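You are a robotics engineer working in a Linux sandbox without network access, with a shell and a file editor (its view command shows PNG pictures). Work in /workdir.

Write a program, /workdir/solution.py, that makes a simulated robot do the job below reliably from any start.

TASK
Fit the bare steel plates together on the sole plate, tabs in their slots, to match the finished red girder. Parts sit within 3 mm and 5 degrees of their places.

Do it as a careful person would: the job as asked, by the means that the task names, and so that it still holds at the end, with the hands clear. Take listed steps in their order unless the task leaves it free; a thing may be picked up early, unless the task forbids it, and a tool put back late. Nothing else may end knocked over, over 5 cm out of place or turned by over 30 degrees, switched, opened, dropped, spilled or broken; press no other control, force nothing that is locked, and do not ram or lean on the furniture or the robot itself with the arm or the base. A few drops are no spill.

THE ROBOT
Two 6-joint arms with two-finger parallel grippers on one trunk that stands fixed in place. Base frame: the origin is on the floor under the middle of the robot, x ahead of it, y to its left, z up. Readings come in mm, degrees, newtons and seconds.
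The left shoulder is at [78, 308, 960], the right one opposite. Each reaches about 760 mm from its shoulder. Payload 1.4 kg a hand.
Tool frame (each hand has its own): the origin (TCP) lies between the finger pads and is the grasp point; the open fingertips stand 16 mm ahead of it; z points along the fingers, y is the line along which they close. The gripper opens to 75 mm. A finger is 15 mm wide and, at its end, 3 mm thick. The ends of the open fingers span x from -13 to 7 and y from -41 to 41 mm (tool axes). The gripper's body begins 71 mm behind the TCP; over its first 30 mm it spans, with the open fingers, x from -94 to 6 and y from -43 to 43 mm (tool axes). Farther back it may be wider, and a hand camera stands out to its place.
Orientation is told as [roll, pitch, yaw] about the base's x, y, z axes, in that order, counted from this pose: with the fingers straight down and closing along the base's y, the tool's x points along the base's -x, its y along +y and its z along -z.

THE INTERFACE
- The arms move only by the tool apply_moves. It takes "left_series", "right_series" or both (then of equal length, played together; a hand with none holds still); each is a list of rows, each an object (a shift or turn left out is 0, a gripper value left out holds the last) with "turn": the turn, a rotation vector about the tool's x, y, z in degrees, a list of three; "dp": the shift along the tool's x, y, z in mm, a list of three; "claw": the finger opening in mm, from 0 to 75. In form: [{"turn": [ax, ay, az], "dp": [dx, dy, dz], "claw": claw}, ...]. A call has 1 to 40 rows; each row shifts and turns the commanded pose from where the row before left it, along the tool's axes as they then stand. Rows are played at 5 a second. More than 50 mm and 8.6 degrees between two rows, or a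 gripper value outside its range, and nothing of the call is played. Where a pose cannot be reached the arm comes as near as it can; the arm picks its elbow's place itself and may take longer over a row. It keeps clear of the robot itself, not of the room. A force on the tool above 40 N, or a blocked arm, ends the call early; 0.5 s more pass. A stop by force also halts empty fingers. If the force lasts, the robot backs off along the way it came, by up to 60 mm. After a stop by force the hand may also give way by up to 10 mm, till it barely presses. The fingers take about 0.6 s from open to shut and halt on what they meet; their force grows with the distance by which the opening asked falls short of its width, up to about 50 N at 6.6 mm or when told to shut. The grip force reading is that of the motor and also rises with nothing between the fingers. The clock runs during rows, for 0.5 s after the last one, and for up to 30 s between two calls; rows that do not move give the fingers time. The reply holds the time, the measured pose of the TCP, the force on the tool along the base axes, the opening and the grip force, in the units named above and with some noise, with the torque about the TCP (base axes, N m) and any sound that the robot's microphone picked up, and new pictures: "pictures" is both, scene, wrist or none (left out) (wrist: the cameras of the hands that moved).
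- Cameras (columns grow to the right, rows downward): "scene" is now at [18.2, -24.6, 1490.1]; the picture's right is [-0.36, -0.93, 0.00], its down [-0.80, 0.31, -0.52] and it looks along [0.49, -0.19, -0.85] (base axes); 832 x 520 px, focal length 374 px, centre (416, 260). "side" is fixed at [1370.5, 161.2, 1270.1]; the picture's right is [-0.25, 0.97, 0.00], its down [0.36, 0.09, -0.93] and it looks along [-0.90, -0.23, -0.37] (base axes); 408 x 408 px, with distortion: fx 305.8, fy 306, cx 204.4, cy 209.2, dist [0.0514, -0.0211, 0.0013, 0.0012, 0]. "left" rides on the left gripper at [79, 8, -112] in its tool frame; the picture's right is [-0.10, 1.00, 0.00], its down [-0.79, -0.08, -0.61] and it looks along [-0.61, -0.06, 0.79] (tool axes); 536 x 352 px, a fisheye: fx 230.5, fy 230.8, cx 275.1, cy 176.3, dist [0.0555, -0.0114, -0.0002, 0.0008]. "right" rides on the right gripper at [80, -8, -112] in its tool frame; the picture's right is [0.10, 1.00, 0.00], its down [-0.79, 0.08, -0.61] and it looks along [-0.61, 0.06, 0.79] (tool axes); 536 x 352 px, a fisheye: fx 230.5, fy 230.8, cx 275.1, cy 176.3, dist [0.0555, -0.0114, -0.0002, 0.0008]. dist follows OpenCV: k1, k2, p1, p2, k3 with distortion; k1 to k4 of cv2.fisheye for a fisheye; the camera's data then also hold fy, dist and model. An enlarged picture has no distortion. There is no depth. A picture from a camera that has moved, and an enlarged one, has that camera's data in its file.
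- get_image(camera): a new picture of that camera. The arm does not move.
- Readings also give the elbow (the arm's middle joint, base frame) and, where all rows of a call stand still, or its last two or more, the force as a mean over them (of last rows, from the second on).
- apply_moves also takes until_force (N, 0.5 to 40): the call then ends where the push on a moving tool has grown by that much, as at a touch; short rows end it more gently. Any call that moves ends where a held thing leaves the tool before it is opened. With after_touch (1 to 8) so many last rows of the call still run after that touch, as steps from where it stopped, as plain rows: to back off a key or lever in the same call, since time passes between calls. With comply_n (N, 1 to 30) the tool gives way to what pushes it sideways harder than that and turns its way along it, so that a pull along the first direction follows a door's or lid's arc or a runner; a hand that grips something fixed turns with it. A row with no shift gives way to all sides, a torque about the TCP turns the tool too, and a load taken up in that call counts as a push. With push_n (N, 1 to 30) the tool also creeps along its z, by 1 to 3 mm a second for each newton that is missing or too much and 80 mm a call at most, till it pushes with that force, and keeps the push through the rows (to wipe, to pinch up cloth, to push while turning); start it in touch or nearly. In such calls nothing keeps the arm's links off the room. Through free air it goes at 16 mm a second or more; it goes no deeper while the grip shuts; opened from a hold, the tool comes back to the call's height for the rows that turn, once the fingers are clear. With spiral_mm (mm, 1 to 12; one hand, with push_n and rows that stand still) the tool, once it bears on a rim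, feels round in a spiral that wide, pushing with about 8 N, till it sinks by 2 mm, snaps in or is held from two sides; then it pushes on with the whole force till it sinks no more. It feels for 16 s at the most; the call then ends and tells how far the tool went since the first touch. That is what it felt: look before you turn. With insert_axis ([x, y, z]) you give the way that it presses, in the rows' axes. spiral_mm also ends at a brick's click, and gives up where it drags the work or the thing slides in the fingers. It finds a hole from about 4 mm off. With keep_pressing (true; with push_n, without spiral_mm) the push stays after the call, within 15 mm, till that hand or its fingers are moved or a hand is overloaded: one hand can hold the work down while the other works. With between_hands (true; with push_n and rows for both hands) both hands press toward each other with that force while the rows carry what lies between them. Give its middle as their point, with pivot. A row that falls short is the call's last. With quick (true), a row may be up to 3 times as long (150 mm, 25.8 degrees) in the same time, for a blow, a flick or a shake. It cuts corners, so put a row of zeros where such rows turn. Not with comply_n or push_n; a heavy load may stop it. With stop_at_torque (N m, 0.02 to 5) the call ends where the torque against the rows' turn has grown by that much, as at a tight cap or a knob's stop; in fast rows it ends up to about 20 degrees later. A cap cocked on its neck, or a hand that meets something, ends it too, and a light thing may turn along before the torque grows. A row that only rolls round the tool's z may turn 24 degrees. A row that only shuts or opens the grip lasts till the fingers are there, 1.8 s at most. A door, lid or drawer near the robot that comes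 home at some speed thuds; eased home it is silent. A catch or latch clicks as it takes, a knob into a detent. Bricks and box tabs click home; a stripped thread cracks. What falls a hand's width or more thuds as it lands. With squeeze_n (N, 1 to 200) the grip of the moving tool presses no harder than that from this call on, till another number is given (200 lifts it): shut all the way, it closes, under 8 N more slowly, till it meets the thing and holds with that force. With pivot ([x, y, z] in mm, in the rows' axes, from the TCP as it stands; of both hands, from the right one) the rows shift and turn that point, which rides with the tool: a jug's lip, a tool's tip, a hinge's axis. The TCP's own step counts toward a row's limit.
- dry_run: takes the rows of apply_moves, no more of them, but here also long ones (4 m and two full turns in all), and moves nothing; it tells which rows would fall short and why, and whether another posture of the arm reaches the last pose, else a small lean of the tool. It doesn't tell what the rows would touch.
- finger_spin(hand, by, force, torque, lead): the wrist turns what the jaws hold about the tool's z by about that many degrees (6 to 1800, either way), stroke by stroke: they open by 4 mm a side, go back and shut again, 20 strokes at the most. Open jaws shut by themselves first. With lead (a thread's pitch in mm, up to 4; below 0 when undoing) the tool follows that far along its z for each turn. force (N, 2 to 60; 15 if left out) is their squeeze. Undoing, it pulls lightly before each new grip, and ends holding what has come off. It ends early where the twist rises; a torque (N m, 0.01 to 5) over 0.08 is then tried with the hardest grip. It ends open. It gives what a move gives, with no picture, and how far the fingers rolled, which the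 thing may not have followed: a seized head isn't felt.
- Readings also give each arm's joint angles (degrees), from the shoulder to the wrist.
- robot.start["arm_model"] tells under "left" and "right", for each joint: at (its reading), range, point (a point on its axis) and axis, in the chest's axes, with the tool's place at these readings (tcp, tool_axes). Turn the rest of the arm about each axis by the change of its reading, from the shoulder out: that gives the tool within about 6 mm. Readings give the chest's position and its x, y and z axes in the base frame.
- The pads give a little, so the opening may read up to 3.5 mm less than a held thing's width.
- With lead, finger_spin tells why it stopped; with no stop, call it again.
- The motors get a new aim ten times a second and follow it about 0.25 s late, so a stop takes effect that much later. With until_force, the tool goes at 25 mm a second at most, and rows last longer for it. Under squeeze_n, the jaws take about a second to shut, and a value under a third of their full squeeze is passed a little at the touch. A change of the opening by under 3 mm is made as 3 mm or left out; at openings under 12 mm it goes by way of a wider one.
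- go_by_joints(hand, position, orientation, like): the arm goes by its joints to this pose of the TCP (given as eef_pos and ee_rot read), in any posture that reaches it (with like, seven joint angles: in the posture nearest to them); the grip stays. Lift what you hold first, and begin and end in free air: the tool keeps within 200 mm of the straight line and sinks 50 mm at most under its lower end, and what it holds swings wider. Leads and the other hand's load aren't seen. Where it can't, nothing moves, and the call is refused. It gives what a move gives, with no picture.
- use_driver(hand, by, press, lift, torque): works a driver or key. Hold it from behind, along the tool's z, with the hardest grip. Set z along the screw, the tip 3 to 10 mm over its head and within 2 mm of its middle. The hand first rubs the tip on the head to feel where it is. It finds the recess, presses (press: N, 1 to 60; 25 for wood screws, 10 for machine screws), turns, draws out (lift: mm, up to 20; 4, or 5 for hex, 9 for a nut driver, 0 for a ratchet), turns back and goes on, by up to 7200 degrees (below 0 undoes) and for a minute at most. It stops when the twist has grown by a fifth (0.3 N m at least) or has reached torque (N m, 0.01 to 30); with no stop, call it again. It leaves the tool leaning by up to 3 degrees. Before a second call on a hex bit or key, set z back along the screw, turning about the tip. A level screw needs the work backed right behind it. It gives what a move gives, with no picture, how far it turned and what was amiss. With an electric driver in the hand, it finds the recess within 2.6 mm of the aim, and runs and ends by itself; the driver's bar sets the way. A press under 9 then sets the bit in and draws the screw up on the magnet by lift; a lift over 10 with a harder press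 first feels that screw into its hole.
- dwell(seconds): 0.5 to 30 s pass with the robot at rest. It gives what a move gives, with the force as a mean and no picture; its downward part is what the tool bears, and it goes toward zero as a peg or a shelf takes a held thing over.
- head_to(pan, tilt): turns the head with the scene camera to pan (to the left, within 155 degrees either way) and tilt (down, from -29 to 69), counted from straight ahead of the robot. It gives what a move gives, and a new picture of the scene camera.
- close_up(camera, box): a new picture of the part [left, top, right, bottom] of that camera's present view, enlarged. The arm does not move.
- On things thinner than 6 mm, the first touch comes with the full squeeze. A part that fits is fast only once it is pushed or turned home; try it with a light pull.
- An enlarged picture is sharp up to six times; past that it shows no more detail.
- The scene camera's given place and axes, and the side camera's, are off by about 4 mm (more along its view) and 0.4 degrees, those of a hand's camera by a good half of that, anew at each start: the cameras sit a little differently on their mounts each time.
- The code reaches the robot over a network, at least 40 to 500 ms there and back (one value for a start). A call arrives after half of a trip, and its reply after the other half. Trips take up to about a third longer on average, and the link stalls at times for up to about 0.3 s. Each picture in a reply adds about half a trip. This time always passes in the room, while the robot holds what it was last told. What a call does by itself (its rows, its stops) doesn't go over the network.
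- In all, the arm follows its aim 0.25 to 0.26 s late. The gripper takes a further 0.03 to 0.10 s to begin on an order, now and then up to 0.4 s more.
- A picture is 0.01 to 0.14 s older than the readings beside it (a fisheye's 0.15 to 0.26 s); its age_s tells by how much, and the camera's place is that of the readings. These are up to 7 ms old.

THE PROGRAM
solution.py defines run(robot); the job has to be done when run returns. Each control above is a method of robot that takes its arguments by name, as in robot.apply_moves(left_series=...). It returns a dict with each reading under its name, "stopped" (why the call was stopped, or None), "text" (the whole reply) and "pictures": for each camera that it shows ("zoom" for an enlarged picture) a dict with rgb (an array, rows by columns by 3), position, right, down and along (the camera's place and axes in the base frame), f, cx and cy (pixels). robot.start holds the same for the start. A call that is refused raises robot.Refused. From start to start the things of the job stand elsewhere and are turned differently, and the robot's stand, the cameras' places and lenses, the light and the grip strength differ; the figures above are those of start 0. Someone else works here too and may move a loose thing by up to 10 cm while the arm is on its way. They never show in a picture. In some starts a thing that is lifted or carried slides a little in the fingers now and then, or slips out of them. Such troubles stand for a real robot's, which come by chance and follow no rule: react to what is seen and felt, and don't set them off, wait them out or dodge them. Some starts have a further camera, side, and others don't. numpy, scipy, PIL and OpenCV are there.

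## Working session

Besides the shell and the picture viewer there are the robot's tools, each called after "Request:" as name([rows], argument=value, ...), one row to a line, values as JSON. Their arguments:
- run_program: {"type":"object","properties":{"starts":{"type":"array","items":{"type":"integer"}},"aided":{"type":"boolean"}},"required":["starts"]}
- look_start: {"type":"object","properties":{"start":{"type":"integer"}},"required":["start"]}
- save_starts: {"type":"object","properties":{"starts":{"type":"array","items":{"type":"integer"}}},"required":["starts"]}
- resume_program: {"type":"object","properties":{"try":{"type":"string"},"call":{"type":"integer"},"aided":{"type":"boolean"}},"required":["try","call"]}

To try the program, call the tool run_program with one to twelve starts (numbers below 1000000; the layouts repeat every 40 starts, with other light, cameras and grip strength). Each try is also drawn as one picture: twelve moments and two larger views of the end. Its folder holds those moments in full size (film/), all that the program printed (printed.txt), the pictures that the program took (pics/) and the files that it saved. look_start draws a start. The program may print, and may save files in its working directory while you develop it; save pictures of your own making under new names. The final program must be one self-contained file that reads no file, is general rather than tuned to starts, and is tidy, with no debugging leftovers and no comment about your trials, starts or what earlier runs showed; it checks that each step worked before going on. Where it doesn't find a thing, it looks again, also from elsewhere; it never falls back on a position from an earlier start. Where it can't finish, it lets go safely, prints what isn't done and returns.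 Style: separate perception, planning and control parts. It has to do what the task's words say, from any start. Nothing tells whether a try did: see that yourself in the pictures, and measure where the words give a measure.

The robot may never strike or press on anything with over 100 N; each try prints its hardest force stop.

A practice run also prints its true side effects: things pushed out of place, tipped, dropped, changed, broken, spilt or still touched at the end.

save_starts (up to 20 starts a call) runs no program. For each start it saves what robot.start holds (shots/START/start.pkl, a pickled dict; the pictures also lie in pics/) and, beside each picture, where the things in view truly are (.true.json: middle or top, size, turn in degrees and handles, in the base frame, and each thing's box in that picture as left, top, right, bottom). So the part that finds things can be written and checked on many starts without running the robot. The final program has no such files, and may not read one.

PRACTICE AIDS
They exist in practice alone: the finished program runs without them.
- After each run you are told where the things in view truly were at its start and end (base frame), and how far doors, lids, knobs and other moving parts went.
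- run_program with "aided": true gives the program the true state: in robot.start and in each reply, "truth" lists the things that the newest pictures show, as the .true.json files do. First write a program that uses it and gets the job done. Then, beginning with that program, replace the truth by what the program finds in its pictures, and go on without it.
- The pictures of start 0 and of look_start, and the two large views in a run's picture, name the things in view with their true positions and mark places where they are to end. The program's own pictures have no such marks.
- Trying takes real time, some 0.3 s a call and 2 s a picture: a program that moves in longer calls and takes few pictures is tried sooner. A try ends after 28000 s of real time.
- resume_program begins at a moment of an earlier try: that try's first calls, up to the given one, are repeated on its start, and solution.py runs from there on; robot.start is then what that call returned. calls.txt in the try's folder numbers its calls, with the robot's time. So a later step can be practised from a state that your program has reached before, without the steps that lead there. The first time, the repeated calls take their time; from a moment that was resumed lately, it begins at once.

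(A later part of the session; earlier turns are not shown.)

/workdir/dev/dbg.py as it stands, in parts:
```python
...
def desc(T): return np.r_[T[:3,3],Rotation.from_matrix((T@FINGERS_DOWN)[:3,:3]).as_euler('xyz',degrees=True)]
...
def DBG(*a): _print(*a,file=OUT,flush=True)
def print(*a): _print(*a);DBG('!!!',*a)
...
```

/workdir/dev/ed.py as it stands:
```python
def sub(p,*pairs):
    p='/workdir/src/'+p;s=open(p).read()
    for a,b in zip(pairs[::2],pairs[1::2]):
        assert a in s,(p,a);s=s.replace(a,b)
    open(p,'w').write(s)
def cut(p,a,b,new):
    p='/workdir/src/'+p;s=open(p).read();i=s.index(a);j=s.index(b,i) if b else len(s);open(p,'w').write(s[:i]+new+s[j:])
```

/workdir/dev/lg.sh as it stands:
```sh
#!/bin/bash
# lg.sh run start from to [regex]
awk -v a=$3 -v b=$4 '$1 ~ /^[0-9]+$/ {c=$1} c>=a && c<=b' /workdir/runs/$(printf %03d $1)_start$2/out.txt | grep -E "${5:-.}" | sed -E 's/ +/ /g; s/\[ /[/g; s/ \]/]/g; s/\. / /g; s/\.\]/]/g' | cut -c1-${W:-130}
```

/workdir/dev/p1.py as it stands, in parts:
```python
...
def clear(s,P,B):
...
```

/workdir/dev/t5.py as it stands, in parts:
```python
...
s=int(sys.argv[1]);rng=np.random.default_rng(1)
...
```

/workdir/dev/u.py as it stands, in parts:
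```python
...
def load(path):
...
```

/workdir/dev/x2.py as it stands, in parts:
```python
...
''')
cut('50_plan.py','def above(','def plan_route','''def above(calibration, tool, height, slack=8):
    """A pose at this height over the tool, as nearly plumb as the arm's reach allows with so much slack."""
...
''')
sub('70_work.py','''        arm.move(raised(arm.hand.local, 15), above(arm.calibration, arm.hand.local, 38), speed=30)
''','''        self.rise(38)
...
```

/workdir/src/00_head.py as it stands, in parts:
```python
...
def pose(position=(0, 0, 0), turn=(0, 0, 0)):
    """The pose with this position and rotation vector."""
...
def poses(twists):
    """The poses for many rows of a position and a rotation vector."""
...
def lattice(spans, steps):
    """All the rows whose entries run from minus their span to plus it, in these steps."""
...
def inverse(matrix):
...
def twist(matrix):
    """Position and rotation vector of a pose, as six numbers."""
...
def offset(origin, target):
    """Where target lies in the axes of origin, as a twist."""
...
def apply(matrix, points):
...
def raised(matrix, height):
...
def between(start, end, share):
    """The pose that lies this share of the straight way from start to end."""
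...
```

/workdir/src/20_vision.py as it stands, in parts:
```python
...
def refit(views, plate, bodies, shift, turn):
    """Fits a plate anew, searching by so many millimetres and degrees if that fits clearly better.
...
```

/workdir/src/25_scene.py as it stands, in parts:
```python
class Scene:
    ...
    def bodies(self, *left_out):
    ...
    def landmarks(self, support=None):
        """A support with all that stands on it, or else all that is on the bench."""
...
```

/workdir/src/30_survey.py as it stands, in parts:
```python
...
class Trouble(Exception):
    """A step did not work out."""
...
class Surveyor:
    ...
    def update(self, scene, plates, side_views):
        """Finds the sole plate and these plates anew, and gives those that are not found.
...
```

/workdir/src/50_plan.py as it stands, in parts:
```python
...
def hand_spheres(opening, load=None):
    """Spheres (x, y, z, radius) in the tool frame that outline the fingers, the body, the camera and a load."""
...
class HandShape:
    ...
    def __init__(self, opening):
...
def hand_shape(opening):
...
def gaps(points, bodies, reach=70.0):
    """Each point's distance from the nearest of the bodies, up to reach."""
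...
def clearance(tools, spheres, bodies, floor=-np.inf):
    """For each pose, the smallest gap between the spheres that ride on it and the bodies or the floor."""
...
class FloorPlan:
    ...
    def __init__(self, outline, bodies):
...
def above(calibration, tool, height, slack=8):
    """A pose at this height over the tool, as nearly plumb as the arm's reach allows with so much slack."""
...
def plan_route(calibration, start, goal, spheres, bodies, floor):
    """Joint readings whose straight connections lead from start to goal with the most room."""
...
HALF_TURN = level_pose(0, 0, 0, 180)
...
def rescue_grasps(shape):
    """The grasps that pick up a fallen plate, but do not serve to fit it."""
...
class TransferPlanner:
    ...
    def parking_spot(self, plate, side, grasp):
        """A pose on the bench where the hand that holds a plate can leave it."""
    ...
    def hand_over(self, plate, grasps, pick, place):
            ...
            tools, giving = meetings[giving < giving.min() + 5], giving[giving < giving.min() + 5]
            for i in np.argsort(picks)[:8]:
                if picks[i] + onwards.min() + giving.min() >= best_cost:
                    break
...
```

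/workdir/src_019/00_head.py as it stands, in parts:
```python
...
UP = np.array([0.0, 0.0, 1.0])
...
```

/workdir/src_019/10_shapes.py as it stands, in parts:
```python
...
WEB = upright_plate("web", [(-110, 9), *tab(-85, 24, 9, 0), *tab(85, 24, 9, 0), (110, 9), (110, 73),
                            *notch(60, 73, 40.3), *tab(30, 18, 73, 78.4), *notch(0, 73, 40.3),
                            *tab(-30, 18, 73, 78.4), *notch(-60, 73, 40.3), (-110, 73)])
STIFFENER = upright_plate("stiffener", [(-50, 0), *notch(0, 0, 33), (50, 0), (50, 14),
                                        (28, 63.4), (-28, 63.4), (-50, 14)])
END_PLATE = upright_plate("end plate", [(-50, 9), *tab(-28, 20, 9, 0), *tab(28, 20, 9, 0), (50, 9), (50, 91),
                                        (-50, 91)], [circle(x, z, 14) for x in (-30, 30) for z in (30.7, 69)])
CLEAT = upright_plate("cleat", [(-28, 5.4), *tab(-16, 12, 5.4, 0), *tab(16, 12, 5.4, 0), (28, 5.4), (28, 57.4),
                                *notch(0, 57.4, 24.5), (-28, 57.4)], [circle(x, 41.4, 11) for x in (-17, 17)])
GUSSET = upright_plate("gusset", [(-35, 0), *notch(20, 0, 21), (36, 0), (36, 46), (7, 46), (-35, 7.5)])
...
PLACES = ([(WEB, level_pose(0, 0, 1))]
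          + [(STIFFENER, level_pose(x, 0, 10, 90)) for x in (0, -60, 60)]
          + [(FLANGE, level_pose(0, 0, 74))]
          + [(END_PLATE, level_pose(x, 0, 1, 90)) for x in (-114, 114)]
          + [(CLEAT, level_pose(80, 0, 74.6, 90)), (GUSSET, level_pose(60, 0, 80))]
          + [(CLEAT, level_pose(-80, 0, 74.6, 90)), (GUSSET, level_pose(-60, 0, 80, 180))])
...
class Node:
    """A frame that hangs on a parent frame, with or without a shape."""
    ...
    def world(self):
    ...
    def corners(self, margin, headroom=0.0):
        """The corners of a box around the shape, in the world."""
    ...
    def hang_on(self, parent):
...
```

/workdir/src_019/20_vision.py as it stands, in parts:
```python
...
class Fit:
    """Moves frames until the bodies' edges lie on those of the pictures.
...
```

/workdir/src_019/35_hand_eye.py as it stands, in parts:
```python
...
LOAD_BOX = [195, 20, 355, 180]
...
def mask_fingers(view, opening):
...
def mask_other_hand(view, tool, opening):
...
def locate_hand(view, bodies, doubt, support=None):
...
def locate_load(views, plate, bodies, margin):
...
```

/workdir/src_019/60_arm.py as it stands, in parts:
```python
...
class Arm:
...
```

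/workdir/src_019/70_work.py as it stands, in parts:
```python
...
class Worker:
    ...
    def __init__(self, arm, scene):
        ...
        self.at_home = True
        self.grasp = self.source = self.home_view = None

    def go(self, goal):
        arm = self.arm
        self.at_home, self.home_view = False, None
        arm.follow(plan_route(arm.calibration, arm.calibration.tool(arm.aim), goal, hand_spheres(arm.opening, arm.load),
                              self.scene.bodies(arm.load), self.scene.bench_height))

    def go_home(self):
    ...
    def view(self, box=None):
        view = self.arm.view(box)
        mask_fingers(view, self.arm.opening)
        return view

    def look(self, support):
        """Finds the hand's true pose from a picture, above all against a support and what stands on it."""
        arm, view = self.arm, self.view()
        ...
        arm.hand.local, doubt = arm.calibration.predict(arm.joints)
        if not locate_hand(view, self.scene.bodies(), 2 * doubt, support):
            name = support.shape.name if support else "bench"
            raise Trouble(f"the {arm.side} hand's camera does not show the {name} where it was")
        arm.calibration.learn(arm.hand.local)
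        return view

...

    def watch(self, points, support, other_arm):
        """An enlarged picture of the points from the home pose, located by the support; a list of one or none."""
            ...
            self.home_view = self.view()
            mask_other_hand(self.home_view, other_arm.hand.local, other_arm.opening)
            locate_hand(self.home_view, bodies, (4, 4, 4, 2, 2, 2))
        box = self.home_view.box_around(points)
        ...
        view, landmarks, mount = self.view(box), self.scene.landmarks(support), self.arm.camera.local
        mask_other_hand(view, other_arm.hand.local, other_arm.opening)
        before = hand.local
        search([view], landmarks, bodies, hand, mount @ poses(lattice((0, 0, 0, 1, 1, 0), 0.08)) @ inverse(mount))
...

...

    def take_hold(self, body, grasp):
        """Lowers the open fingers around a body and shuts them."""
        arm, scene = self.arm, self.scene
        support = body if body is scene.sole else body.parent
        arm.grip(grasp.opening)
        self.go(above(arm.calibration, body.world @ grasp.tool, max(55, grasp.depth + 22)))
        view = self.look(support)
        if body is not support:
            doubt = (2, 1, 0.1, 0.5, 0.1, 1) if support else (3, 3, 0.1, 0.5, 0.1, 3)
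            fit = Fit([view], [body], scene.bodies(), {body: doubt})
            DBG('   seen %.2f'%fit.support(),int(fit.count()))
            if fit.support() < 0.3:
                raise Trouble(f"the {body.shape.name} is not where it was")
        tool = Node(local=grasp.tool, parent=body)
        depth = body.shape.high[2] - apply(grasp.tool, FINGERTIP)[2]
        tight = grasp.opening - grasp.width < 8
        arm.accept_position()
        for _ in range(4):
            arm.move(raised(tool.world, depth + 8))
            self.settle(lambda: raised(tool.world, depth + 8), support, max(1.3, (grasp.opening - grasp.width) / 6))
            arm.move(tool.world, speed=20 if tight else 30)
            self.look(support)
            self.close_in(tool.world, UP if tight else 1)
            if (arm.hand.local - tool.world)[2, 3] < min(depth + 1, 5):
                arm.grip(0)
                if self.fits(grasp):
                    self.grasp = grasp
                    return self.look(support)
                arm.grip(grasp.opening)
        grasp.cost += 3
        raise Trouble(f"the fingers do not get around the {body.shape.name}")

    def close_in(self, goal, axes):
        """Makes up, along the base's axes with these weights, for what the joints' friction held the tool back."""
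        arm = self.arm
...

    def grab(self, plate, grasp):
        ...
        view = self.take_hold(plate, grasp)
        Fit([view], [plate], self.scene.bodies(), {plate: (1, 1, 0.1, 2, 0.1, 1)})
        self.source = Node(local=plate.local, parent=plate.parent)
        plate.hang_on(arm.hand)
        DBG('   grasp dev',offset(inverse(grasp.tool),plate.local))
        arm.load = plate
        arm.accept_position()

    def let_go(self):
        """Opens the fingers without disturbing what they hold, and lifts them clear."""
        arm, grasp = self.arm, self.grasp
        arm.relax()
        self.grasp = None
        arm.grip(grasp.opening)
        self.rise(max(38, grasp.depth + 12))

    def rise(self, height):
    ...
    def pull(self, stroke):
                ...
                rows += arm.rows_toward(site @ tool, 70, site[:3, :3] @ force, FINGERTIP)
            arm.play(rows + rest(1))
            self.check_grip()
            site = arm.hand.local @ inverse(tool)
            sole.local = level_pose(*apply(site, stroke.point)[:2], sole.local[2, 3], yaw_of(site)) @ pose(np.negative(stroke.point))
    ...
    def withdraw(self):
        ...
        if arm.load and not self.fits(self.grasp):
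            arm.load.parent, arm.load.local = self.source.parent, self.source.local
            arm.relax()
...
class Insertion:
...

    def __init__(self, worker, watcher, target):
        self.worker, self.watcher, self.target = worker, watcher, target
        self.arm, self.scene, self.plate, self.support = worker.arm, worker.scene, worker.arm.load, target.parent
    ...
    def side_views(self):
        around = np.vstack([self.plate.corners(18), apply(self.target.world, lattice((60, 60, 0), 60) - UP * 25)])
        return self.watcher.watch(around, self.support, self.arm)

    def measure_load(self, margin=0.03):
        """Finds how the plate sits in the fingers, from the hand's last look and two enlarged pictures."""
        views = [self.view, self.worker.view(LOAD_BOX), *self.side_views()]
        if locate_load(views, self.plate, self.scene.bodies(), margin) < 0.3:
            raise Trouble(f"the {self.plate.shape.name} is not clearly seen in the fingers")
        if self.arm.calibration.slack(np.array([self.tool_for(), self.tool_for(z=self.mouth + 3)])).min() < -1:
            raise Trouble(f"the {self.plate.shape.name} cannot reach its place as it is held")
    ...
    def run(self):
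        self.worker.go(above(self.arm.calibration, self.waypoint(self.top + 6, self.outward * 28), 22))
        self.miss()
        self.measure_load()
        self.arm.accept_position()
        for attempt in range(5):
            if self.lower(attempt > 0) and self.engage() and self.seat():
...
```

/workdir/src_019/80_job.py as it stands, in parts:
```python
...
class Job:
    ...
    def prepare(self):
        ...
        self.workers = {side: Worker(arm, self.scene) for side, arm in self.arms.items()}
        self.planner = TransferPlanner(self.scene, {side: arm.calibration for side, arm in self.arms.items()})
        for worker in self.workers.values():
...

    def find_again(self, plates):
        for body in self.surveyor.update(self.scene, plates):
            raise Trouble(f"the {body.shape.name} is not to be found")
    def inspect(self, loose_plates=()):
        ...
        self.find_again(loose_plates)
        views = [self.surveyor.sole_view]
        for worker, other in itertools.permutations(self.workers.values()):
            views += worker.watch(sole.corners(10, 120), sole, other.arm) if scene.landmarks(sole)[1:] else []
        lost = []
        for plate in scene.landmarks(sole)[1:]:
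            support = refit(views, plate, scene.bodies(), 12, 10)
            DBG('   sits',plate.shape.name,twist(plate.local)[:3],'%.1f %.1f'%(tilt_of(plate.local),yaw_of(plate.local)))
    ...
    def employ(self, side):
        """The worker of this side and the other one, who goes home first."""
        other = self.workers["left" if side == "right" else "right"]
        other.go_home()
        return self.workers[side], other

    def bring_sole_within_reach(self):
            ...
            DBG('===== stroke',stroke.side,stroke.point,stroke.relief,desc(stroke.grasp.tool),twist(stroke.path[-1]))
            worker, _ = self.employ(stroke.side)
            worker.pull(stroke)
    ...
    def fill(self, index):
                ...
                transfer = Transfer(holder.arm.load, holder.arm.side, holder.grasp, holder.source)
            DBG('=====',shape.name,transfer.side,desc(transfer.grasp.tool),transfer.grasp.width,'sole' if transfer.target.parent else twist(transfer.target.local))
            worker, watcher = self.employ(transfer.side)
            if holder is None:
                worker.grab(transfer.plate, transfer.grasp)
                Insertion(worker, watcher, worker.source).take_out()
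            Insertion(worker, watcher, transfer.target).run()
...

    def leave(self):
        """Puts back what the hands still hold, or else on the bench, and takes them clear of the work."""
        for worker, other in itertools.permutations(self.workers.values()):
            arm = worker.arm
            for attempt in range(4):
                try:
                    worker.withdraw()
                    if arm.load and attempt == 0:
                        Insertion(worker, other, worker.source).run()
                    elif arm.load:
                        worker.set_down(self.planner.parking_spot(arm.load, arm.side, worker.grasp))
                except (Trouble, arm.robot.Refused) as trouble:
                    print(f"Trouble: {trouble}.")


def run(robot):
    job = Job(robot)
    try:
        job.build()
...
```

```bash
cd /workdir/dev && python3 - <<'E'
from ed import *
sub('50_plan.py','for i in np.argsort(picks)[:8]:\n                if picks[i] + onwards.min() + giving.min() >= best_cost:','for rank, i in enumerate(np.argsort(picks)[:30]):\n                if picks[i] + onwards.min() + giving.min() >= best_cost or (best and rank > 7):')
sub('70_work.py','''        self.grasp = self.source = self.home_view = None
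''','''        self.mate = self.grasp = self.source = self.home_view = None
''','''        arm.follow(plan_route(arm.calibration, arm.calibration.tool(arm.aim), goal, hand_spheres(arm.opening, arm.load),
                              self.scene.bodies(arm.load), self.scene.bench_height))
''','''        obstacles = self.scene.bodies(arm.load) + [Node(hand_shape(round(other.opening)), other.hand.local)]
        arm.follow(plan_route(arm.calibration, arm.calibration.tool(arm.aim), goal, hand_spheres(arm.opening, arm.load),
                              obstacles, self.scene.bench_height))
''','''        arm = self.arm
        self.at_home, self.home_view = False, None''','''        arm, other = self.arm, self.mate.arm
        self.at_home, self.home_view = False, None''','''        mask_fingers(view, self.arm.opening)
''','''        mask_fingers(view, self.arm.opening)
        if not self.mate.at_home:
            mask_other_hand(view, self.mate.arm.hand.local, self.mate.arm.opening)
''','def watch(self, points, support, other_arm):','def watch(self, points, support=None):',
'            mask_other_hand(self.home_view, other_arm.hand.local, other_arm.opening)\n','','        mask_other_hand(view, other_arm.hand.local, other_arm.opening)\n','',
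'''    def look(self, support):
        """Finds the hand's true pose from a picture, above all against a support and what stands on it."""''',
'''    def look(self, support, insist=True):
        """Finds the hand's true pose from a picture, above all against a support and what stands on it."""''',
'''        if not locate_hand(view, self.scene.bodies(), 2 * doubt, support):
            name''','''        if locate_hand(view, self.scene.bodies(), 2 * doubt, support):
            arm.calibration.learn(arm.hand.local)
        elif insist:
            name''','''        arm.calibration.learn(arm.hand.local)
        return view''','''        return view''')
cut('70_work.py','    def take_hold','    def close_in','''    def take_hold(self, body, grasp):
        """Lowers the open fingers around a body and shuts them."""
        arm, scene = self.arm, self.scene
        support = body if body is scene.sole else body.parent
        tool, hover = Node(local=grasp.tool, parent=body), Node(local=grasp.hover(8), parent=body)
        arm.grip(grasp.opening)
        self.go(above(arm.calibration, hover.world, max(47 - grasp.depth, 14 if support else 25)))
        view = self.look(support)
        if body is not support:
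            if support:
                seen = Fit([view], [body], scene.bodies(), {body: (2, 1, 0.1, 0.5, 0.1, 1)}).support()
            else:
                seen = refit([view, *self.mate.watch(body.corners(70))], body, scene.bodies(), 15, 8)
            DBG('   seen',seen)
            if seen is not None and seen < 0.3:
                raise Trouble(f"the {body.shape.name} is not where it was")
        tight = grasp.opening - grasp.width < 8
        arm.accept_position()
        for _ in range(4):
            arm.move(hover.world)
            self.settle(lambda: hover.world, support, max(1.3, (grasp.opening - grasp.width) / 6))
            arm.move(tool.world, speed=20 if tight else 30)
            self.look(support)
            self.close_in(tool.world, UP if tight else 1)
            if (inverse(body.world) @ arm.hand.local - grasp.tool)[:3, 3] @ grasp.way < min(grasp.depth - 3, 5):
                arm.grip(0)
                if self.fits(grasp):
                    self.grasp = grasp
                    return self.look(support)
                arm.grip(grasp.opening)
        grasp.cost += 3
        raise Trouble(f"the fingers do not get around the {body.shape.name}")

''')
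sub('70_work.py','''        Fit([view], [plate], self.scene.bodies(), {plate: (1, 1, 0.1, 2, 0.1, 1)})
        self.source = Node(local=plate.local, parent=plate.parent)
        plate.hang_on(arm.hand)
''','''        Fit([view], [plate], self.scene.bodies(), {plate: (1, 1, 0.1, 2, 0.1, 1)})
        self.source = Node(local=plate.local, parent=plate.parent)
        plate.hang_on(arm.hand)
        if self.source.parent is None:
            plate.local = poses(twist(plate.local @ grasp.tool)[None] * (1, 0, 1, 0.5, 1, 0))[0] @ inverse(grasp.tool)
''','''    def let_go(self):
        """Opens the fingers without disturbing what they hold, and lifts them clear."""
        arm, grasp = self.arm, self.grasp
        arm.relax()
        self.grasp = None
        arm.grip(grasp.opening)
        self.rise(max(38, grasp.depth + 12))
''','''    def measure_load(self, views, margin=0.03):
        """Finds how the plate sits in the fingers, from an enlarged picture of the hand's camera and these views."""
        plate = self.arm.load
        if locate_load([views[0], self.view(LOAD_BOX), *views[1:]], plate, self.scene.bodies(), margin) < 0.3:
            raise Trouble(f"the {plate.shape.name} is not clearly seen in the fingers")

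    def open_up(self, grasp):
        self.arm.relax()
        self.grasp = None
        self.arm.grip(grasp.opening)

    def let_go(self):
        """Opens the fingers without disturbing what they hold, and lifts them clear."""
        grasp = self.grasp
        self.open_up(grasp)
        self.rise(max(38, grasp.depth + 12))

    def back_out(self, grasp):
        """Opens the fingers and draws them off a plate that the other hand holds."""
        self.open_up(grasp)
        self.arm.move(self.arm.hand.local @ inverse(grasp.tool) @ grasp.hover(40), speed=40)
        self.go_home()

    def take_over(self, place, grasp):
        """Has the other hand hold out its plate at a place in the air, and takes it by the grasp."""
        arm, giver, plate = self.arm, self.mate, self.mate.arm.load
        giver.go(place @ inverse(plate.local))
        giver.measure_load([giver.look(None, insist=False)])
        arm.grip(grasp.opening)
        self.go(plate.world @ grasp.hover(30))
        try:
            for goal in (grasp.hover(8), grasp.tool):
                view = self.look(None, insist=False)
                locate_offer(view, plate, self.scene.bodies())
                arm.accept_position()
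                arm.move(plate.world @ goal, speed=30)
            self.close_in(plate.world @ grasp.tool, 1)
            arm.grip(0)
            if not self.fits(grasp):
                grasp.cost += 3
                raise Trouble(f"the {arm.side} hand does not get the {plate.shape.name} from the other one")
        except Trouble:
            self.back_out(grasp)
            raise
        plate.hang_on(arm.hand)
        DBG('   grasp dev',offset(inverse(grasp.tool),plate.local))
        plate.local = poses(twist(plate.local @ grasp.tool)[None] * (1, 0, 1, 0, 1, 0))[0] @ inverse(grasp.tool)
        self.grasp, self.source, arm.load = grasp, Node(local=plate.world), plate
        giver.back_out(giver.grasp)
        self.rise(10)
        self.measure_load([self.look(None, insist=False)])
''','''            arm.play(rows + rest(1))
            self.check_grip()
            site''','''            with contextlib.suppress(Trouble):  # a soft wrist that lags far behind counts as blocked
                arm.play(rows + rest(1))
            self.check_grip()
            site''','''            arm.load.parent, arm.load.local = self.source.parent''','''            self.scene.lost_at[arm.load] = arm.load.world
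            arm.load.parent, arm.load.local = self.source.parent''',
'''    def __init__(self, worker, watcher, target):
        self.worker, self.watcher, self.target = worker, watcher, target''','''    def __init__(self, worker, target):
        self.worker, self.target = worker, target''','self.watcher.watch(around, self.support, self.arm)','self.worker.mate.watch(around, self.support)',
'apply(self.target.world, lattice((60, 60, 0), 60) - UP * 25)','self.target.world[:3, 3] + lattice((55, 55, 0), 55) - UP * 25',
'''        """Finds how the plate sits in the fingers, from the hand's last look and two enlarged pictures."""
        views = [self.view, self.worker.view(LOAD_BOX), *self.side_views()]
        if locate_load(views, self.plate, self.scene.bodies(), margin) < 0.3:
            raise Trouble(f"the {self.plate.shape.name} is not clearly seen in the fingers")
''','''        self.worker.measure_load([self.view, *self.side_views()], margin)
''','''        self.miss()
        self.measure_load()
        if np.linalg.norm(apply(self.plate.local @ grasp.tool, FINGERTIP) - FINGERTIP) > max(grasp.depth - 14, 11):
''','''        self.worker.measure_load([self.worker.look(self.support), *self.side_views()])
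        slid = np.linalg.norm(apply(self.plate.local @ grasp.tool, FINGERTIP) - FINGERTIP)
        if self.support and slid > max(grasp.depth - 14, 11):
''')
sub('80_job.py','''        self.planner = TransferPlanner''','''        for worker, mate in itertools.permutations(self.workers.values()):
            worker.mate = mate
        self.planner = TransferPlanner''','''    def find_again(self, plates):
        for body in self.surveyor.update(self.scene, plates):''','''    def side_views(self, points, support=None):
        return [view for worker in self.workers.values() for view in worker.watch(points, support)]

    def find_again(self, plates):
        for body in self.surveyor.update(self.scene, plates, self.side_views):''',
'''        views = [self.surveyor.sole_view]
        for worker, other in itertools.permutations(self.workers.values()):
            views += worker.watch(sole.corners(10, 120), sole, other.arm) if scene.landmarks(sole)[1:] else []
        lost = []
        for plate in scene.landmarks(sole)[1:]:
''','''        fitted, lost = scene.landmarks(sole)[1:], []
        views = [self.surveyor.sole_view, *self.side_views(sole.corners(10, 120), sole)] if fitted else []
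        for plate in fitted:
''','''        """The worker of this side and the other one, who goes home first."""
        other = self.workers["left" if side == "right" else "right"]
        other.go_home()
        return self.workers[side], other
''','''        """The worker of this side, once the other one has gone home."""
        self.workers[side].mate.go_home()
        return self.workers[side]
''','worker, _ = self.employ','worker = self.employ','worker, watcher = self.employ','worker = self.employ','Insertion(worker, watcher, ','Insertion(worker, ',
'''            Insertion(worker, transfer.target).run()
''','''            if transfer.regrasp:
                worker.mate.take_over(transfer.target.world, transfer.regrasp)
            else:
                Insertion(worker, transfer.target).run()
''',"else twist(transfer.target.local))","else ('hand' if transfer.regrasp else 'bench'))")
cut('80_job.py','    def leave','def run(robot)','''    def leave(self):
        """Puts back what the hands still hold, or else on the bench, and takes them clear of the work."""
        for worker in self.workers.values():
            arm = worker.arm
            for attempt in range(4):
                try:
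                    worker.withdraw()
                    if arm.load and worker.grasp in rescue_grasps(arm.load.shape):
                        worker.set_down(worker.source.world)
                    elif arm.load and worker.source.parent and attempt == 0:
                        Insertion(worker, worker.source).run()
                    elif arm.load:
                        worker.set_down(self.planner.parking_spot(arm.load, arm.side, worker.grasp))
                except (Trouble, arm.robot.Refused) as trouble:
                    print(f"Trouble: {trouble}.")


''')
E
cat > h2.py <<'E'
# practice harness: lets plates fall on purpose, to exercise the recovery
DROPS={}
RNG=np.random.default_rng(0)
_irun=Insertion.run
def irun(s):
    p=s.plate
    if s.support is s.scene.sole and DROPS.get(p.shape,0)>0:
        DROPS[p.shape]-=1;w=s.worker;a=s.arm
        A=a.hand.local;B=above(a.calibration,s.waypoint(s.top+6),22);sp=hand_spheres(a.opening,p)
        for k in range(500):
            T=between(A,B,RNG.uniform(0,1));T=pose(np.r_[RNG.uniform(-40,40,2),0])@T@pose(turn=(RNG.choice([-1,1])*RNG.uniform(*LEAN),0,0))
            T[2,3]=770
            while clearance(T,sp,s.scene.bodies(p),740)<12: T=raised(T,5)
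            free=gaps(apply(T@p.local,p.shape.middle)[None],s.scene.bodies(p))[0]
            if a.calibration.slack(T)>10 and free>FREE-k/10: break
        w.go(T);DBG('DROP',CALL[0],p.shape.name,desc(T));a.grip(30);a.grip(0);w.check_grip()
    return _irun(s)
Insertion.run=irun
_job=_run
def _run(robot):
    global RNG,FREE,LEAN
    RNG=np.random.default_rng(int(abs(robot.start['left_eef_pos'][0])*10))
    FREE,LEAN=55,(10,18)
    for i in RNG.choice(5,3,replace=False,p=[.2,.25,.15,.2,.2]): DROPS[(WEB,STIFFENER,END_PLATE,CLEAT,GUSSET)[i]]=1
    _job(robot)
E
python3 t5.py 1 | sed -E 's/ +/ /g; s/\. / /g' | grep -c 'no hand'; bash mk.sh dev/h2.py
```

```text
1
2666 solution.py
```

```bash
cd /workdir/dev && python3 - <<'E'
from ed import *
sub('70_work.py','''                view = self.look(None, insist=False)
                locate_offer(view, plate, self.scene.bodies())
''','''                self.look(None, insist=False)
''')
E
cat >> h2.py <<'E'
def build(s):
    s.prepare();s.persist(s.bring_sole_within_reach)
    order=list(DROPS)
    DBG('ORDER',[o.name for o in order])
    for shape in order:
        i=[a for a,b in PLACES].index(shape);DROPS[shape]=1;HOME.clear()
        for p in s.scene.plates: HOME[p]=Node(None,p.local,p.parent)
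        try: s.persist(s.fill,i)
        except Done: print('OK',shape.name)
        except Trouble as e:
            print('FAILED',shape.name);s.leave()
            s.scene.plates=[p for p in s.scene.plates if p.shape is not shape or p not in s.scene.lost_at or p.parent is None]
class Done(Exception): pass
HOME={}
def irun2(s):
    if s.support is s.scene.sole and not DROPS.get(s.plate.shape,0):
        h=HOME[s.plate];c=s.arm.calibration
        V=[v for v in (h.local,h.local@HALF_TURN) if c.slack(h.parent.world@v@inverse(s.plate.local))>8 and clearance(h.parent.world@v@inverse(s.plate.local),hand_spheres(28),s.scene.bodies(s.plate))>1]
        _irun(Insertion(s.worker,Node(None,V[0],h.parent) if V else Node(None,JOB[0].planner.parking_spot(s.plate,s.arm.side,s.worker.grasp))));raise Done
    return irun(s)
JOB=[]
def build2(s): JOB.append(s);build(s)
Insertion.run=irun2;Job.build=build2;ATTEMPTS=3
E
bash mk.sh dev/h2.py
```

```text
2688 solution.py
```

Request:
run_program(starts=[81,66,116,156])

```text
start 81: the program ran to its end; ended at 589 s after 229 calls; force stops 0; side effects: none; picture: runs/020_start81/film.png
truly, at the start (base frame, mm): sole plate middle [406.0, 31.0, 745.0], turned 90.0 degrees; slotted web middle [500.0, -240.0, 787.0], turned -90.0 degrees; stiffener middle [400.0, 400.0, 780.0], turned 0.0 degrees; stiffener middle [400.0, 350.0, 780.0], turned 0.0 degrees; stiffener middle [400.0, 250.0, 780.0], turned 0.0 degrees; girder end plate middle [400.0, 450.0, 793.0], turned 0.0 degrees; girder end plate middle [400.0, 300.0, 793.0], turned 0.0 degrees; flange plate middle [285.0, 70.0, 765.0], turned -90.0 degrees; purlin cleat middle [350.0, -215.0, 777.0], turned 0.0 degrees; purlin cleat middle [350.0,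 -265.0, 777.0], turned 0.0 degrees; slotted gusset middle [351.0, -165.0, 771.0], turned 0.0 degrees; slotted gusset middle [351.0, -315.0, 771.0], turned 0.0 degrees; finished girder middle [700.0, 50.0, 806.0], turned -102.0 degrees
truly, at the end (base frame, mm): sole plate middle [406.0, 31.0, 745.0], turned 90.0 degrees; slotted web middle [241.0, -172.0, 779.0], turned -90.0 degrees; stiffener middle [400.0, 400.0, 780.0], turned 0.0 degrees; stiffener middle [400.0, 350.0, 780.0], turned 0.0 degrees; stiffener middle [406.0, 66.0, 753.0], turned -1.0 degrees; girder end plate middle [400.0, 450.0, 793.0], turned 0.0 degrees; girder end plate middle [299.0, 230.0, 747.0], turned -86.0 degrees; flange plate middle [284.0, 69.0, 765.0], turned -89.0 degrees; purlin cleat middle [350.0, -215.0, 777.0], turned 0.0 degrees; purlin cleat middle [350.0, -265.0, 777.0], turned 0.0 degrees; slotted gusset middle [351.0, -165.0, 771.0], turned 0.0 degrees; slotted gusset middle [351.0, -315.0, 771.0], turned 0.0 degrees
Trouble: the left hand has no hold of the plate.
Trouble: the right arm fell short of a pose.
Trouble: the right arm fell short of a pose.
FAILED end plate
Trouble: the right hand has no hold of the plate.
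OK web
Not properly fitted: web, stiffener, stiffener, stiffener, flange plate, end plate, end plate, cleat, gusset, cleat, gusset.

start 66: the program ran to its end; ended at 706 s after 363 calls; force stops 0; side effects: none; picture: runs/020_start66/film.png
truly, at the start (base frame, mm): sole plate middle [500.0, -50.0, 745.0], turned -93.0 degrees; slotted web middle [600.0, -340.0, 787.0], turned -90.0 degrees; stiffener middle [500.0, 300.0, 780.0], turned 0.0 degrees; stiffener middle [500.0, 250.0, 780.0], turned 0.0 degrees; stiffener middle [500.0, 150.0, 780.0], turned 0.0 degrees; girder end plate middle [500.0, 350.0, 793.0], turned 0.0 degrees; girder end plate middle [500.0, 200.0, 793.0], turned 0.0 degrees; flange plate middle [385.0, -30.0, 765.0], turned -90.0 degrees; purlin cleat middle [450.0, -315.0, 777.0], turned 0.0 degrees; purlin cleat middle [450.0, -365.0, 777.0], turned 0.0 degrees; slotted gusset middle [450.0, -265.0, 771.0], turned 0.0 degrees; slotted gusset middle [450.0, -415.0, 771.0], turned 0.0 degrees
truly, at the end (base frame, mm): sole plate middle [500.0, -50.0, 745.0], turned -93.0 degrees; slotted web middle [600.0, -340.0, 787.0], turned -90.0 degrees; stiffener middle [500.0, 300.0, 780.0], turned 0.0 degrees; stiffener middle [500.0, 250.0, 780.0], turned 0.0 degrees; stiffener middle [626.0, -66.0, 772.0], turned -151.0 degrees; girder end plate middle [500.0, 350.0, 793.0], turned 0.0 degrees; girder end plate middle [320.0, 159.0, 743.0], turned 175.0 degrees; flange plate middle [385.0, -30.0, 765.0], turned -90.0 degrees; purlin cleat middle [450.0, -315.0, 777.0], turned 0.0 degrees; purlin cleat middle [355.0, -273.0, 769.0], turned 59.0 degrees; slotted gusset middle [450.0, -265.0, 771.0], turned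 0.0 degrees; slotted gusset middle [450.0, -415.0, 771.0], turned 0.0 degrees
Trouble: the right hand has no hold of the plate.
Trouble: stopped in row 21 (right hand): the held thing left the tool; the commanded pose is now the measured one.
OK cleat
Trouble: the left hand has no hold of the plate.
Trouble: the fingers do not get around the end plate.
Trouble: the fingers do not get around the end plate.
FAILED end plate
Trouble: the left hand has no hold of the plate.
OK stiffener
Not properly fitted: web, stiffener, stiffener, stiffener, flange plate, end plate, end plate, cleat, gusset, cleat, gusset.

start 116: the program ran to its end; ended at 594 s after 408 calls; force stops 0; side effects: none; picture: runs/020_start116/film.png
truly, at the start (base frame, mm): sole plate middle [434.0, -100.0, 745.0], turned -77.0 degrees; slotted web middle [500.0, -390.0, 787.0], turned -90.0 degrees; stiffener middle [400.0, 250.0, 780.0], turned 0.0 degrees; stiffener middle [400.0, 200.0, 780.0], turned 0.0 degrees; stiffener middle [400.0, 100.0, 780.0], turned 0.0 degrees; girder end plate middle [400.0, 300.0, 793.0], turned 0.0 degrees; girder end plate middle [400.0, 150.0, 793.0], turned 0.0 degrees; flange plate middle [285.0, -80.0, 765.0], turned -90.0 degrees; purlin cleat middle [350.0, -365.0, 777.0], turned 0.0 degrees; purlin cleat middle [350.0, -415.0, 777.0], turned 0.0 degrees; slotted gusset middle [350.0, -315.0, 771.0], turned 0.0 degrees; slotted gusset middle [350.0, -465.0, 771.0], turned 0.0 degrees; finished girder middle [700.0, -100.0, 806.0], turned -102.0 degrees
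truly, at the end (base frame, mm): sole plate middle [434.0, -100.0, 745.0], turned -77.0 degrees; slotted web middle [500.0, -390.0, 787.0], turned -90.0 degrees; stiffener middle [400.0, 250.0, 780.0], turned 0.0 degrees; stiffener middle [400.0, 200.0, 780.0], turned 0.0 degrees; stiffener middle [400.0, 100.0, 780.0], turned 0.0 degrees; girder end plate middle [400.0, 300.0, 793.0], turned 0.0 degrees; girder end plate middle [460.0, -211.0, 786.0], turned 13.0 degrees; flange plate middle [285.0, -80.0, 765.0], turned -90.0 degrees; purlin cleat middle [349.0, -365.0, 777.0], turned -1.0 degrees; purlin cleat middle [350.0, -415.0, 777.0], turned 0.0 degrees; slotted gusset middle [238.0, -482.0, 763.0], turned -90.0 degrees; slotted gusset middle [350.0, -465.0, 771.0], turned 0.0 degrees
Trouble: the right hand has no hold of the plate.
Trouble: the left arm fell short of a pose.
OK cleat
Trouble: the gusset does not go into its slots.
Trouble: the gusset does not go into its slots.
Trouble: the gusset does not go into its slots.
FAILED gusset
Trouble: the gusset does not go into its slots.
Not properly fitted: web, stiffener, stiffener, stiffener, flange plate, end plate, cleat, gusset, cleat, gusset.

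start 156: the program ran to its end; ended at 507 s after 256 calls; force stops 0; side effects: none; picture: runs/020_start156/film.png
truly, at the start (base frame, mm): sole plate middle [434.0, -100.0, 745.0], turned -77.0 degrees; slotted web middle [500.0, -390.0, 787.0], turned -90.0 degrees; stiffener middle [400.0, 250.0, 780.0], turned 0.0 degrees; stiffener middle [400.0, 200.0, 780.0], turned 0.0 degrees; stiffener middle [400.0, 100.0, 780.0], turned 0.0 degrees; girder end plate middle [400.0, 300.0, 793.0], turned 0.0 degrees; girder end plate middle [400.0, 150.0, 793.0], turned 0.0 degrees; flange plate middle [285.0, -80.0, 765.0], turned -90.0 degrees; purlin cleat middle [350.0, -365.0, 777.0], turned 0.0 degrees; purlin cleat middle [350.0, -415.0, 777.0], turned 0.0 degrees; slotted gusset middle [350.0, -315.0, 771.0], turned 0.0 degrees; slotted gusset middle [350.0, -465.0, 771.0], turned 0.0 degrees
truly, at the end (base frame, mm): sole plate middle [517.0, -112.0, 745.0], turned -78.0 degrees; slotted web middle [500.0, -393.0, 787.0], turned -90.0 degrees; stiffener middle [400.0, 250.0, 780.0], turned 0.0 degrees; stiffener middle [330.0, -236.0, 772.0], turned 30.0 degrees; stiffener middle [400.0, 100.0, 780.0], turned 0.0 degrees; girder end plate middle [400.0, 300.0, 793.0], turned 0.0 degrees; girder end plate middle [400.0, 150.0, 793.0], turned 0.0 degrees; flange plate middle [285.0, -80.0, 765.0], turned -90.0 degrees; purlin cleat middle [350.0, -365.0, 777.0], turned 0.0 degrees; purlin cleat middle [350.0, -415.0, 777.0], turned 0.0 degrees; slotted gusset middle [350.0, -316.0, 771.0], turned -180.0 degrees; slotted gusset middle [350.0, -465.0, 771.0], turned 0.0 degrees
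Trouble: the left hand has no hold of the plate.
OK stiffener
Trouble: the right hand has no hold of the plate.
OK gusset
Trouble: the right hand's camera does not show the sole plate where it was.
OK web
Not properly fitted: web, stiffener, stiffener, stiffener, flange plate, end plate, end plate, cleat, gusset, cleat, gusset.
```

```bash
cd /workdir; for s in 66 81 116 156; do echo == $s; W=125 bash dev/lg.sh 20 $s 0 260 '=====|!!!|hunt|DROP|hand-over' | sed -E 's/Trouble: //; s/=====/=/' | grep -v 'no hold' | cut -c1-125 | head -22; done
```

```text
== 66
= cleat right [-18.5 0 38 0 -20 0] 6.0 sole
DROP 38 cleat [482.5 -297.5 860 -10.5 -20.2 -0]
 hunt cleat 3 60 0.73 [541 -296 773 0] 59 0.72 [541 -296 773 0] 59 0.72 [541 -296 773 0]
= cleat right [-18.5 0 38 0 -20 0] 6.0 sole
72 r [350.9 -316.1 826.4 -1 -20.7 59.9] err [0.4 -0.3 17.1 -0.3 -0.4 -0.2] F [0.1, 0.0, 1.5] w 0.0 stopped in row 21 (right h
!!! stopped in row 21 (right hand): the held thing left the tool; the commanded pose is now the measured one.
 hunt cleat 3 48 0.77 [392 -242 771 90] 8 0.58 [389 -240 769 90] 6 0.52 [401 -245 785 40]
= cleat right [-16.9 0 35 0 -60 0] 6.0 sole
!!! OK cleat
= end plate left [-4.5 0 66 0 -20 0] 6.0 sole
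DROP 132 end plate [483.9 171.7 895 -14.8 -19.9 0.4]
 hunt end plate 3 -2 0.08 [340 216 780 51] -7 0.15 [462 48 799 99] -7 0.25 [336 196 786 63]
 hunt end plate 3 4 0.68 [1356 185 764 93] 4 0.67 [1360 182 762 73] 4 0.39 [1098 161 764 70]
 hunt end plate 3 239 0.86 [314 156 746 90] 237 0.86 [314 156 746 90] 236 0.86 [314 156 746 90]
 hand-over cost 7.664843641209788 [4.7 4.7]
= end plate right [3.2 13.8 44.8 129.6 -45.6 130.8] 59.5 hand
!!! the fingers do not get around the end plate.
 hunt end plate 3 -4 0.30 [334 192 781 69] -5 0.46 [328 173 759 109] -7 0.14 [461 42 802 100]
 hunt end plate 3 249 0.89 [317 158 746 90] 249 0.89 [317 158 746 90] 248 0.89 [317 158 746 90]
 hand-over cost 8.177731574096983 [5 5]
= end plate right [-3.2 13.8 44.8 -129.6 -45.6 49.2] 59.5 hand
== 81
= stiffener left [-11.8 0 39.2 0 -10 0] 6.0 sole
DROP 40 stiffener [357.3 177.4 810 17.5 -9.8 -0.5]
= end plate left [-4.5 0 66 0 -20 0] 6.0 sole
DROP 78 end plate [417.1 314.9 890 14.3 -19.7 -0.1]
 hunt end plate 3 100 0.84 [300 222 749 95] 99 0.84 [299 222 749 95] 35 0.68 [291 222 748 85]
 hand-over cost 5.512080045827529 [3.8 3.7]
= end plate right [-3.2 -13.8 54.9 50.4 45.6 -49.2] 59.5 hand
100 r [298.2 211 821.2 -3.8 -35.9 38] err [9.6 -7.1 4.1 -0.1 0.5 -0.2] F [0.2, -0.8, -0.5] w 68.0 !!! row 5 (row 5: the arm w
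!!! the right arm fell short of a pose.
 hand-over cost 7.144237343165676 [5.4 5.4]
= end plate right [-3.2 -13.8 54.9 50.4 45.6 -49.2] 59.5 hand
117 r [298.6 213 815.2 -4.6 -35.4 38.6] err [8.6 -6 0.5 -0.7 0.4 0.5] F [0.7, -0.2, -0.1] w 68.0 !!! row 5 (row 5: the arm wo
!!! the right arm fell short of a pose.
!!! FAILED end plate
= web right [-20.2 -0 54.2 0 -10 180] 6.0 sole
DROP 138 web [429.4 -2 875 -14.1 -10.3 128.2]
 hunt web 3 148 0.80 [411 -3 760 91] 148 0.81 [411 -3 760 91] 148 0.80 [411 -3 760 91]
 hunt stiffener 3 4 0.66 [708 253 759 100] 3 0.58 [689 243 765 102] 2 0.53 [693 254 764 122]
 hunt stiffener 3 7 0.57 [737 262 785 147] 6 0.47 [730 331 792 143] 3 0.45 [758 270 768 113]
 hunt stiffener 3 -2 0.40 [697 245 768 125] -2 0.17 [421 80 781 108] -2 0.17 [413 91 790 81]
 hunt stiffener 3 10 0.59 [754 289 770 117] 7 0.55 [754 269 770 119] 5 0.48 [744 264 781 156]
 hand-over cost 6.052884891679267 [2.5 2.5]
== 116
= cleat right [-18.5 0 38 0 -20 0] 6.0 sole
DROP 37 cleat [340.9 -217.6 790 16.8 -20.3 5.6]
 hunt cleat 3 153 0.88 [371 -204 739 90] 152 0.88 [371 -204 739 90] 152 0.88 [371 -204 739 90]
 hand-over cost 9.341025096387584 [6.7 4.7]
= cleat left [23.2 -12.8 28.7 -90 -0 -135] 57.4 hand
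71 l [330.5 -175.4 815.5 -0.5 -45.5 -9.2] err [-5.4 178.6 -44.1 39.5 -45.6 -3.8] F [1.8, -2.2, -1.7] w 56.5 !!! row 5 (row 5:
!!! the left arm fell short of a pose.
 hand-over cost 2.5927433287321966 [0 1000]
= cleat left [23.2 -12.6 28.7 -90.1 0 -134.5] 57.4 hand
= cleat right [-14.1 0.3 39.2 0.3 -11.1 179.7] 6.0 sole
!!! OK cleat
= gusset right [1.5 0 38 0 -20 0] 6.0 sole
DROP 129 gusset [365.4 -219.6 790 -10.3 -19.9 45.4]
!!! the gusset does not go into its slots.
= gusset right [-2 -0.3 52.9 0.1 -20.5 0.2] 6.0 sole
== 156
= stiffener left [-15 0 37.9 0 -30 0] 6.0 sole
DROP 37 stiffener [372 59.4 860 14.9 -30.1 5.6]
 hunt stiffener 3 154 0.90 [379 15 755 78] 154 0.90 [379 15 755 78] 154 0.90 [379 15 755 78]
 hand-over cost 6.860090667756215 [4.4 6]
= stiffener left [18.5 13 31.7 -90 0 0] 63.4 hand
= stiffener right [-18.9 0.2 37.3 -0.2 -30.5 0.1] 6.0 sole
!!! OK stiffener
= gusset right [1.5 0 38 0 -20 0] 6.0 sole
DROP 113 gusset [388.2 -197.4 855 -18.1 -20.1 43.1]
 hunt gusset 3 103 0.86 [375 -187 744 90] 103 0.86 [375 -187 744 90] 103 0.86 [375 -187 744 90]
 hand-over cost 10.76150372342536 [6 6]
= gusset left [34.8 13.9 23 90 0 150] 46 hand
= gusset right [1 -0.3 40 -0.3 -0.1 -179.3] 6.0 sole
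!!! OK gusset
= web right [16.5 -0 53.4 0 -20 180] 6.0 sole
DROP 199 web [490.5 -366.9 835 14.7 -20.5 -104.9]
!!! the right hand's camera does not show the sole plate where it was.
= web right [14.4 -0 52.4 -0.1 -20.7 179.9] 6.0 sole
!!! OK web
!!! Not properly fitted: web, stiffener, stiffener, stiffener, flange plate, end plate, end plate, cleat, gusset, cleat, guss
```

```bash
cd /workdir; wc -l src/*.py; cat dev/mk.sh; ls; ls runs 2>/dev/null | tail -5
```

```text
   112 src/00_head.py
   215 src/10_shapes.py
   274 src/20_vision.py
    30 src/25_scene.py
   141 src/28_hunt.py
   239 src/30_survey.py
    97 src/35_hand_eye.py
   124 src/40_kin.py
   428 src/50_plan.py
   179 src/55_site.py
   147 src/60_arm.py
   424 src/70_work.py
   176 src/80_job.py
  2586 total
#!/bin/bash
cd /workdir
if [ "$1" = final ]; then cat src/[0-8]*.py | grep -v '^ *DBG(' > solution.py; else cat src/[0-8]*.py dev/dbg.py $1 > solution.py; fi
python3 -m py_compile solution.py && wc -l solution.py; rm -rf __pycache__
dev
pics
runs
shots
solution.py
src
src_016
src_017
src_018
src_019
start0
v
019_start52
020_start116
020_start156
020_start66
020_start81
```

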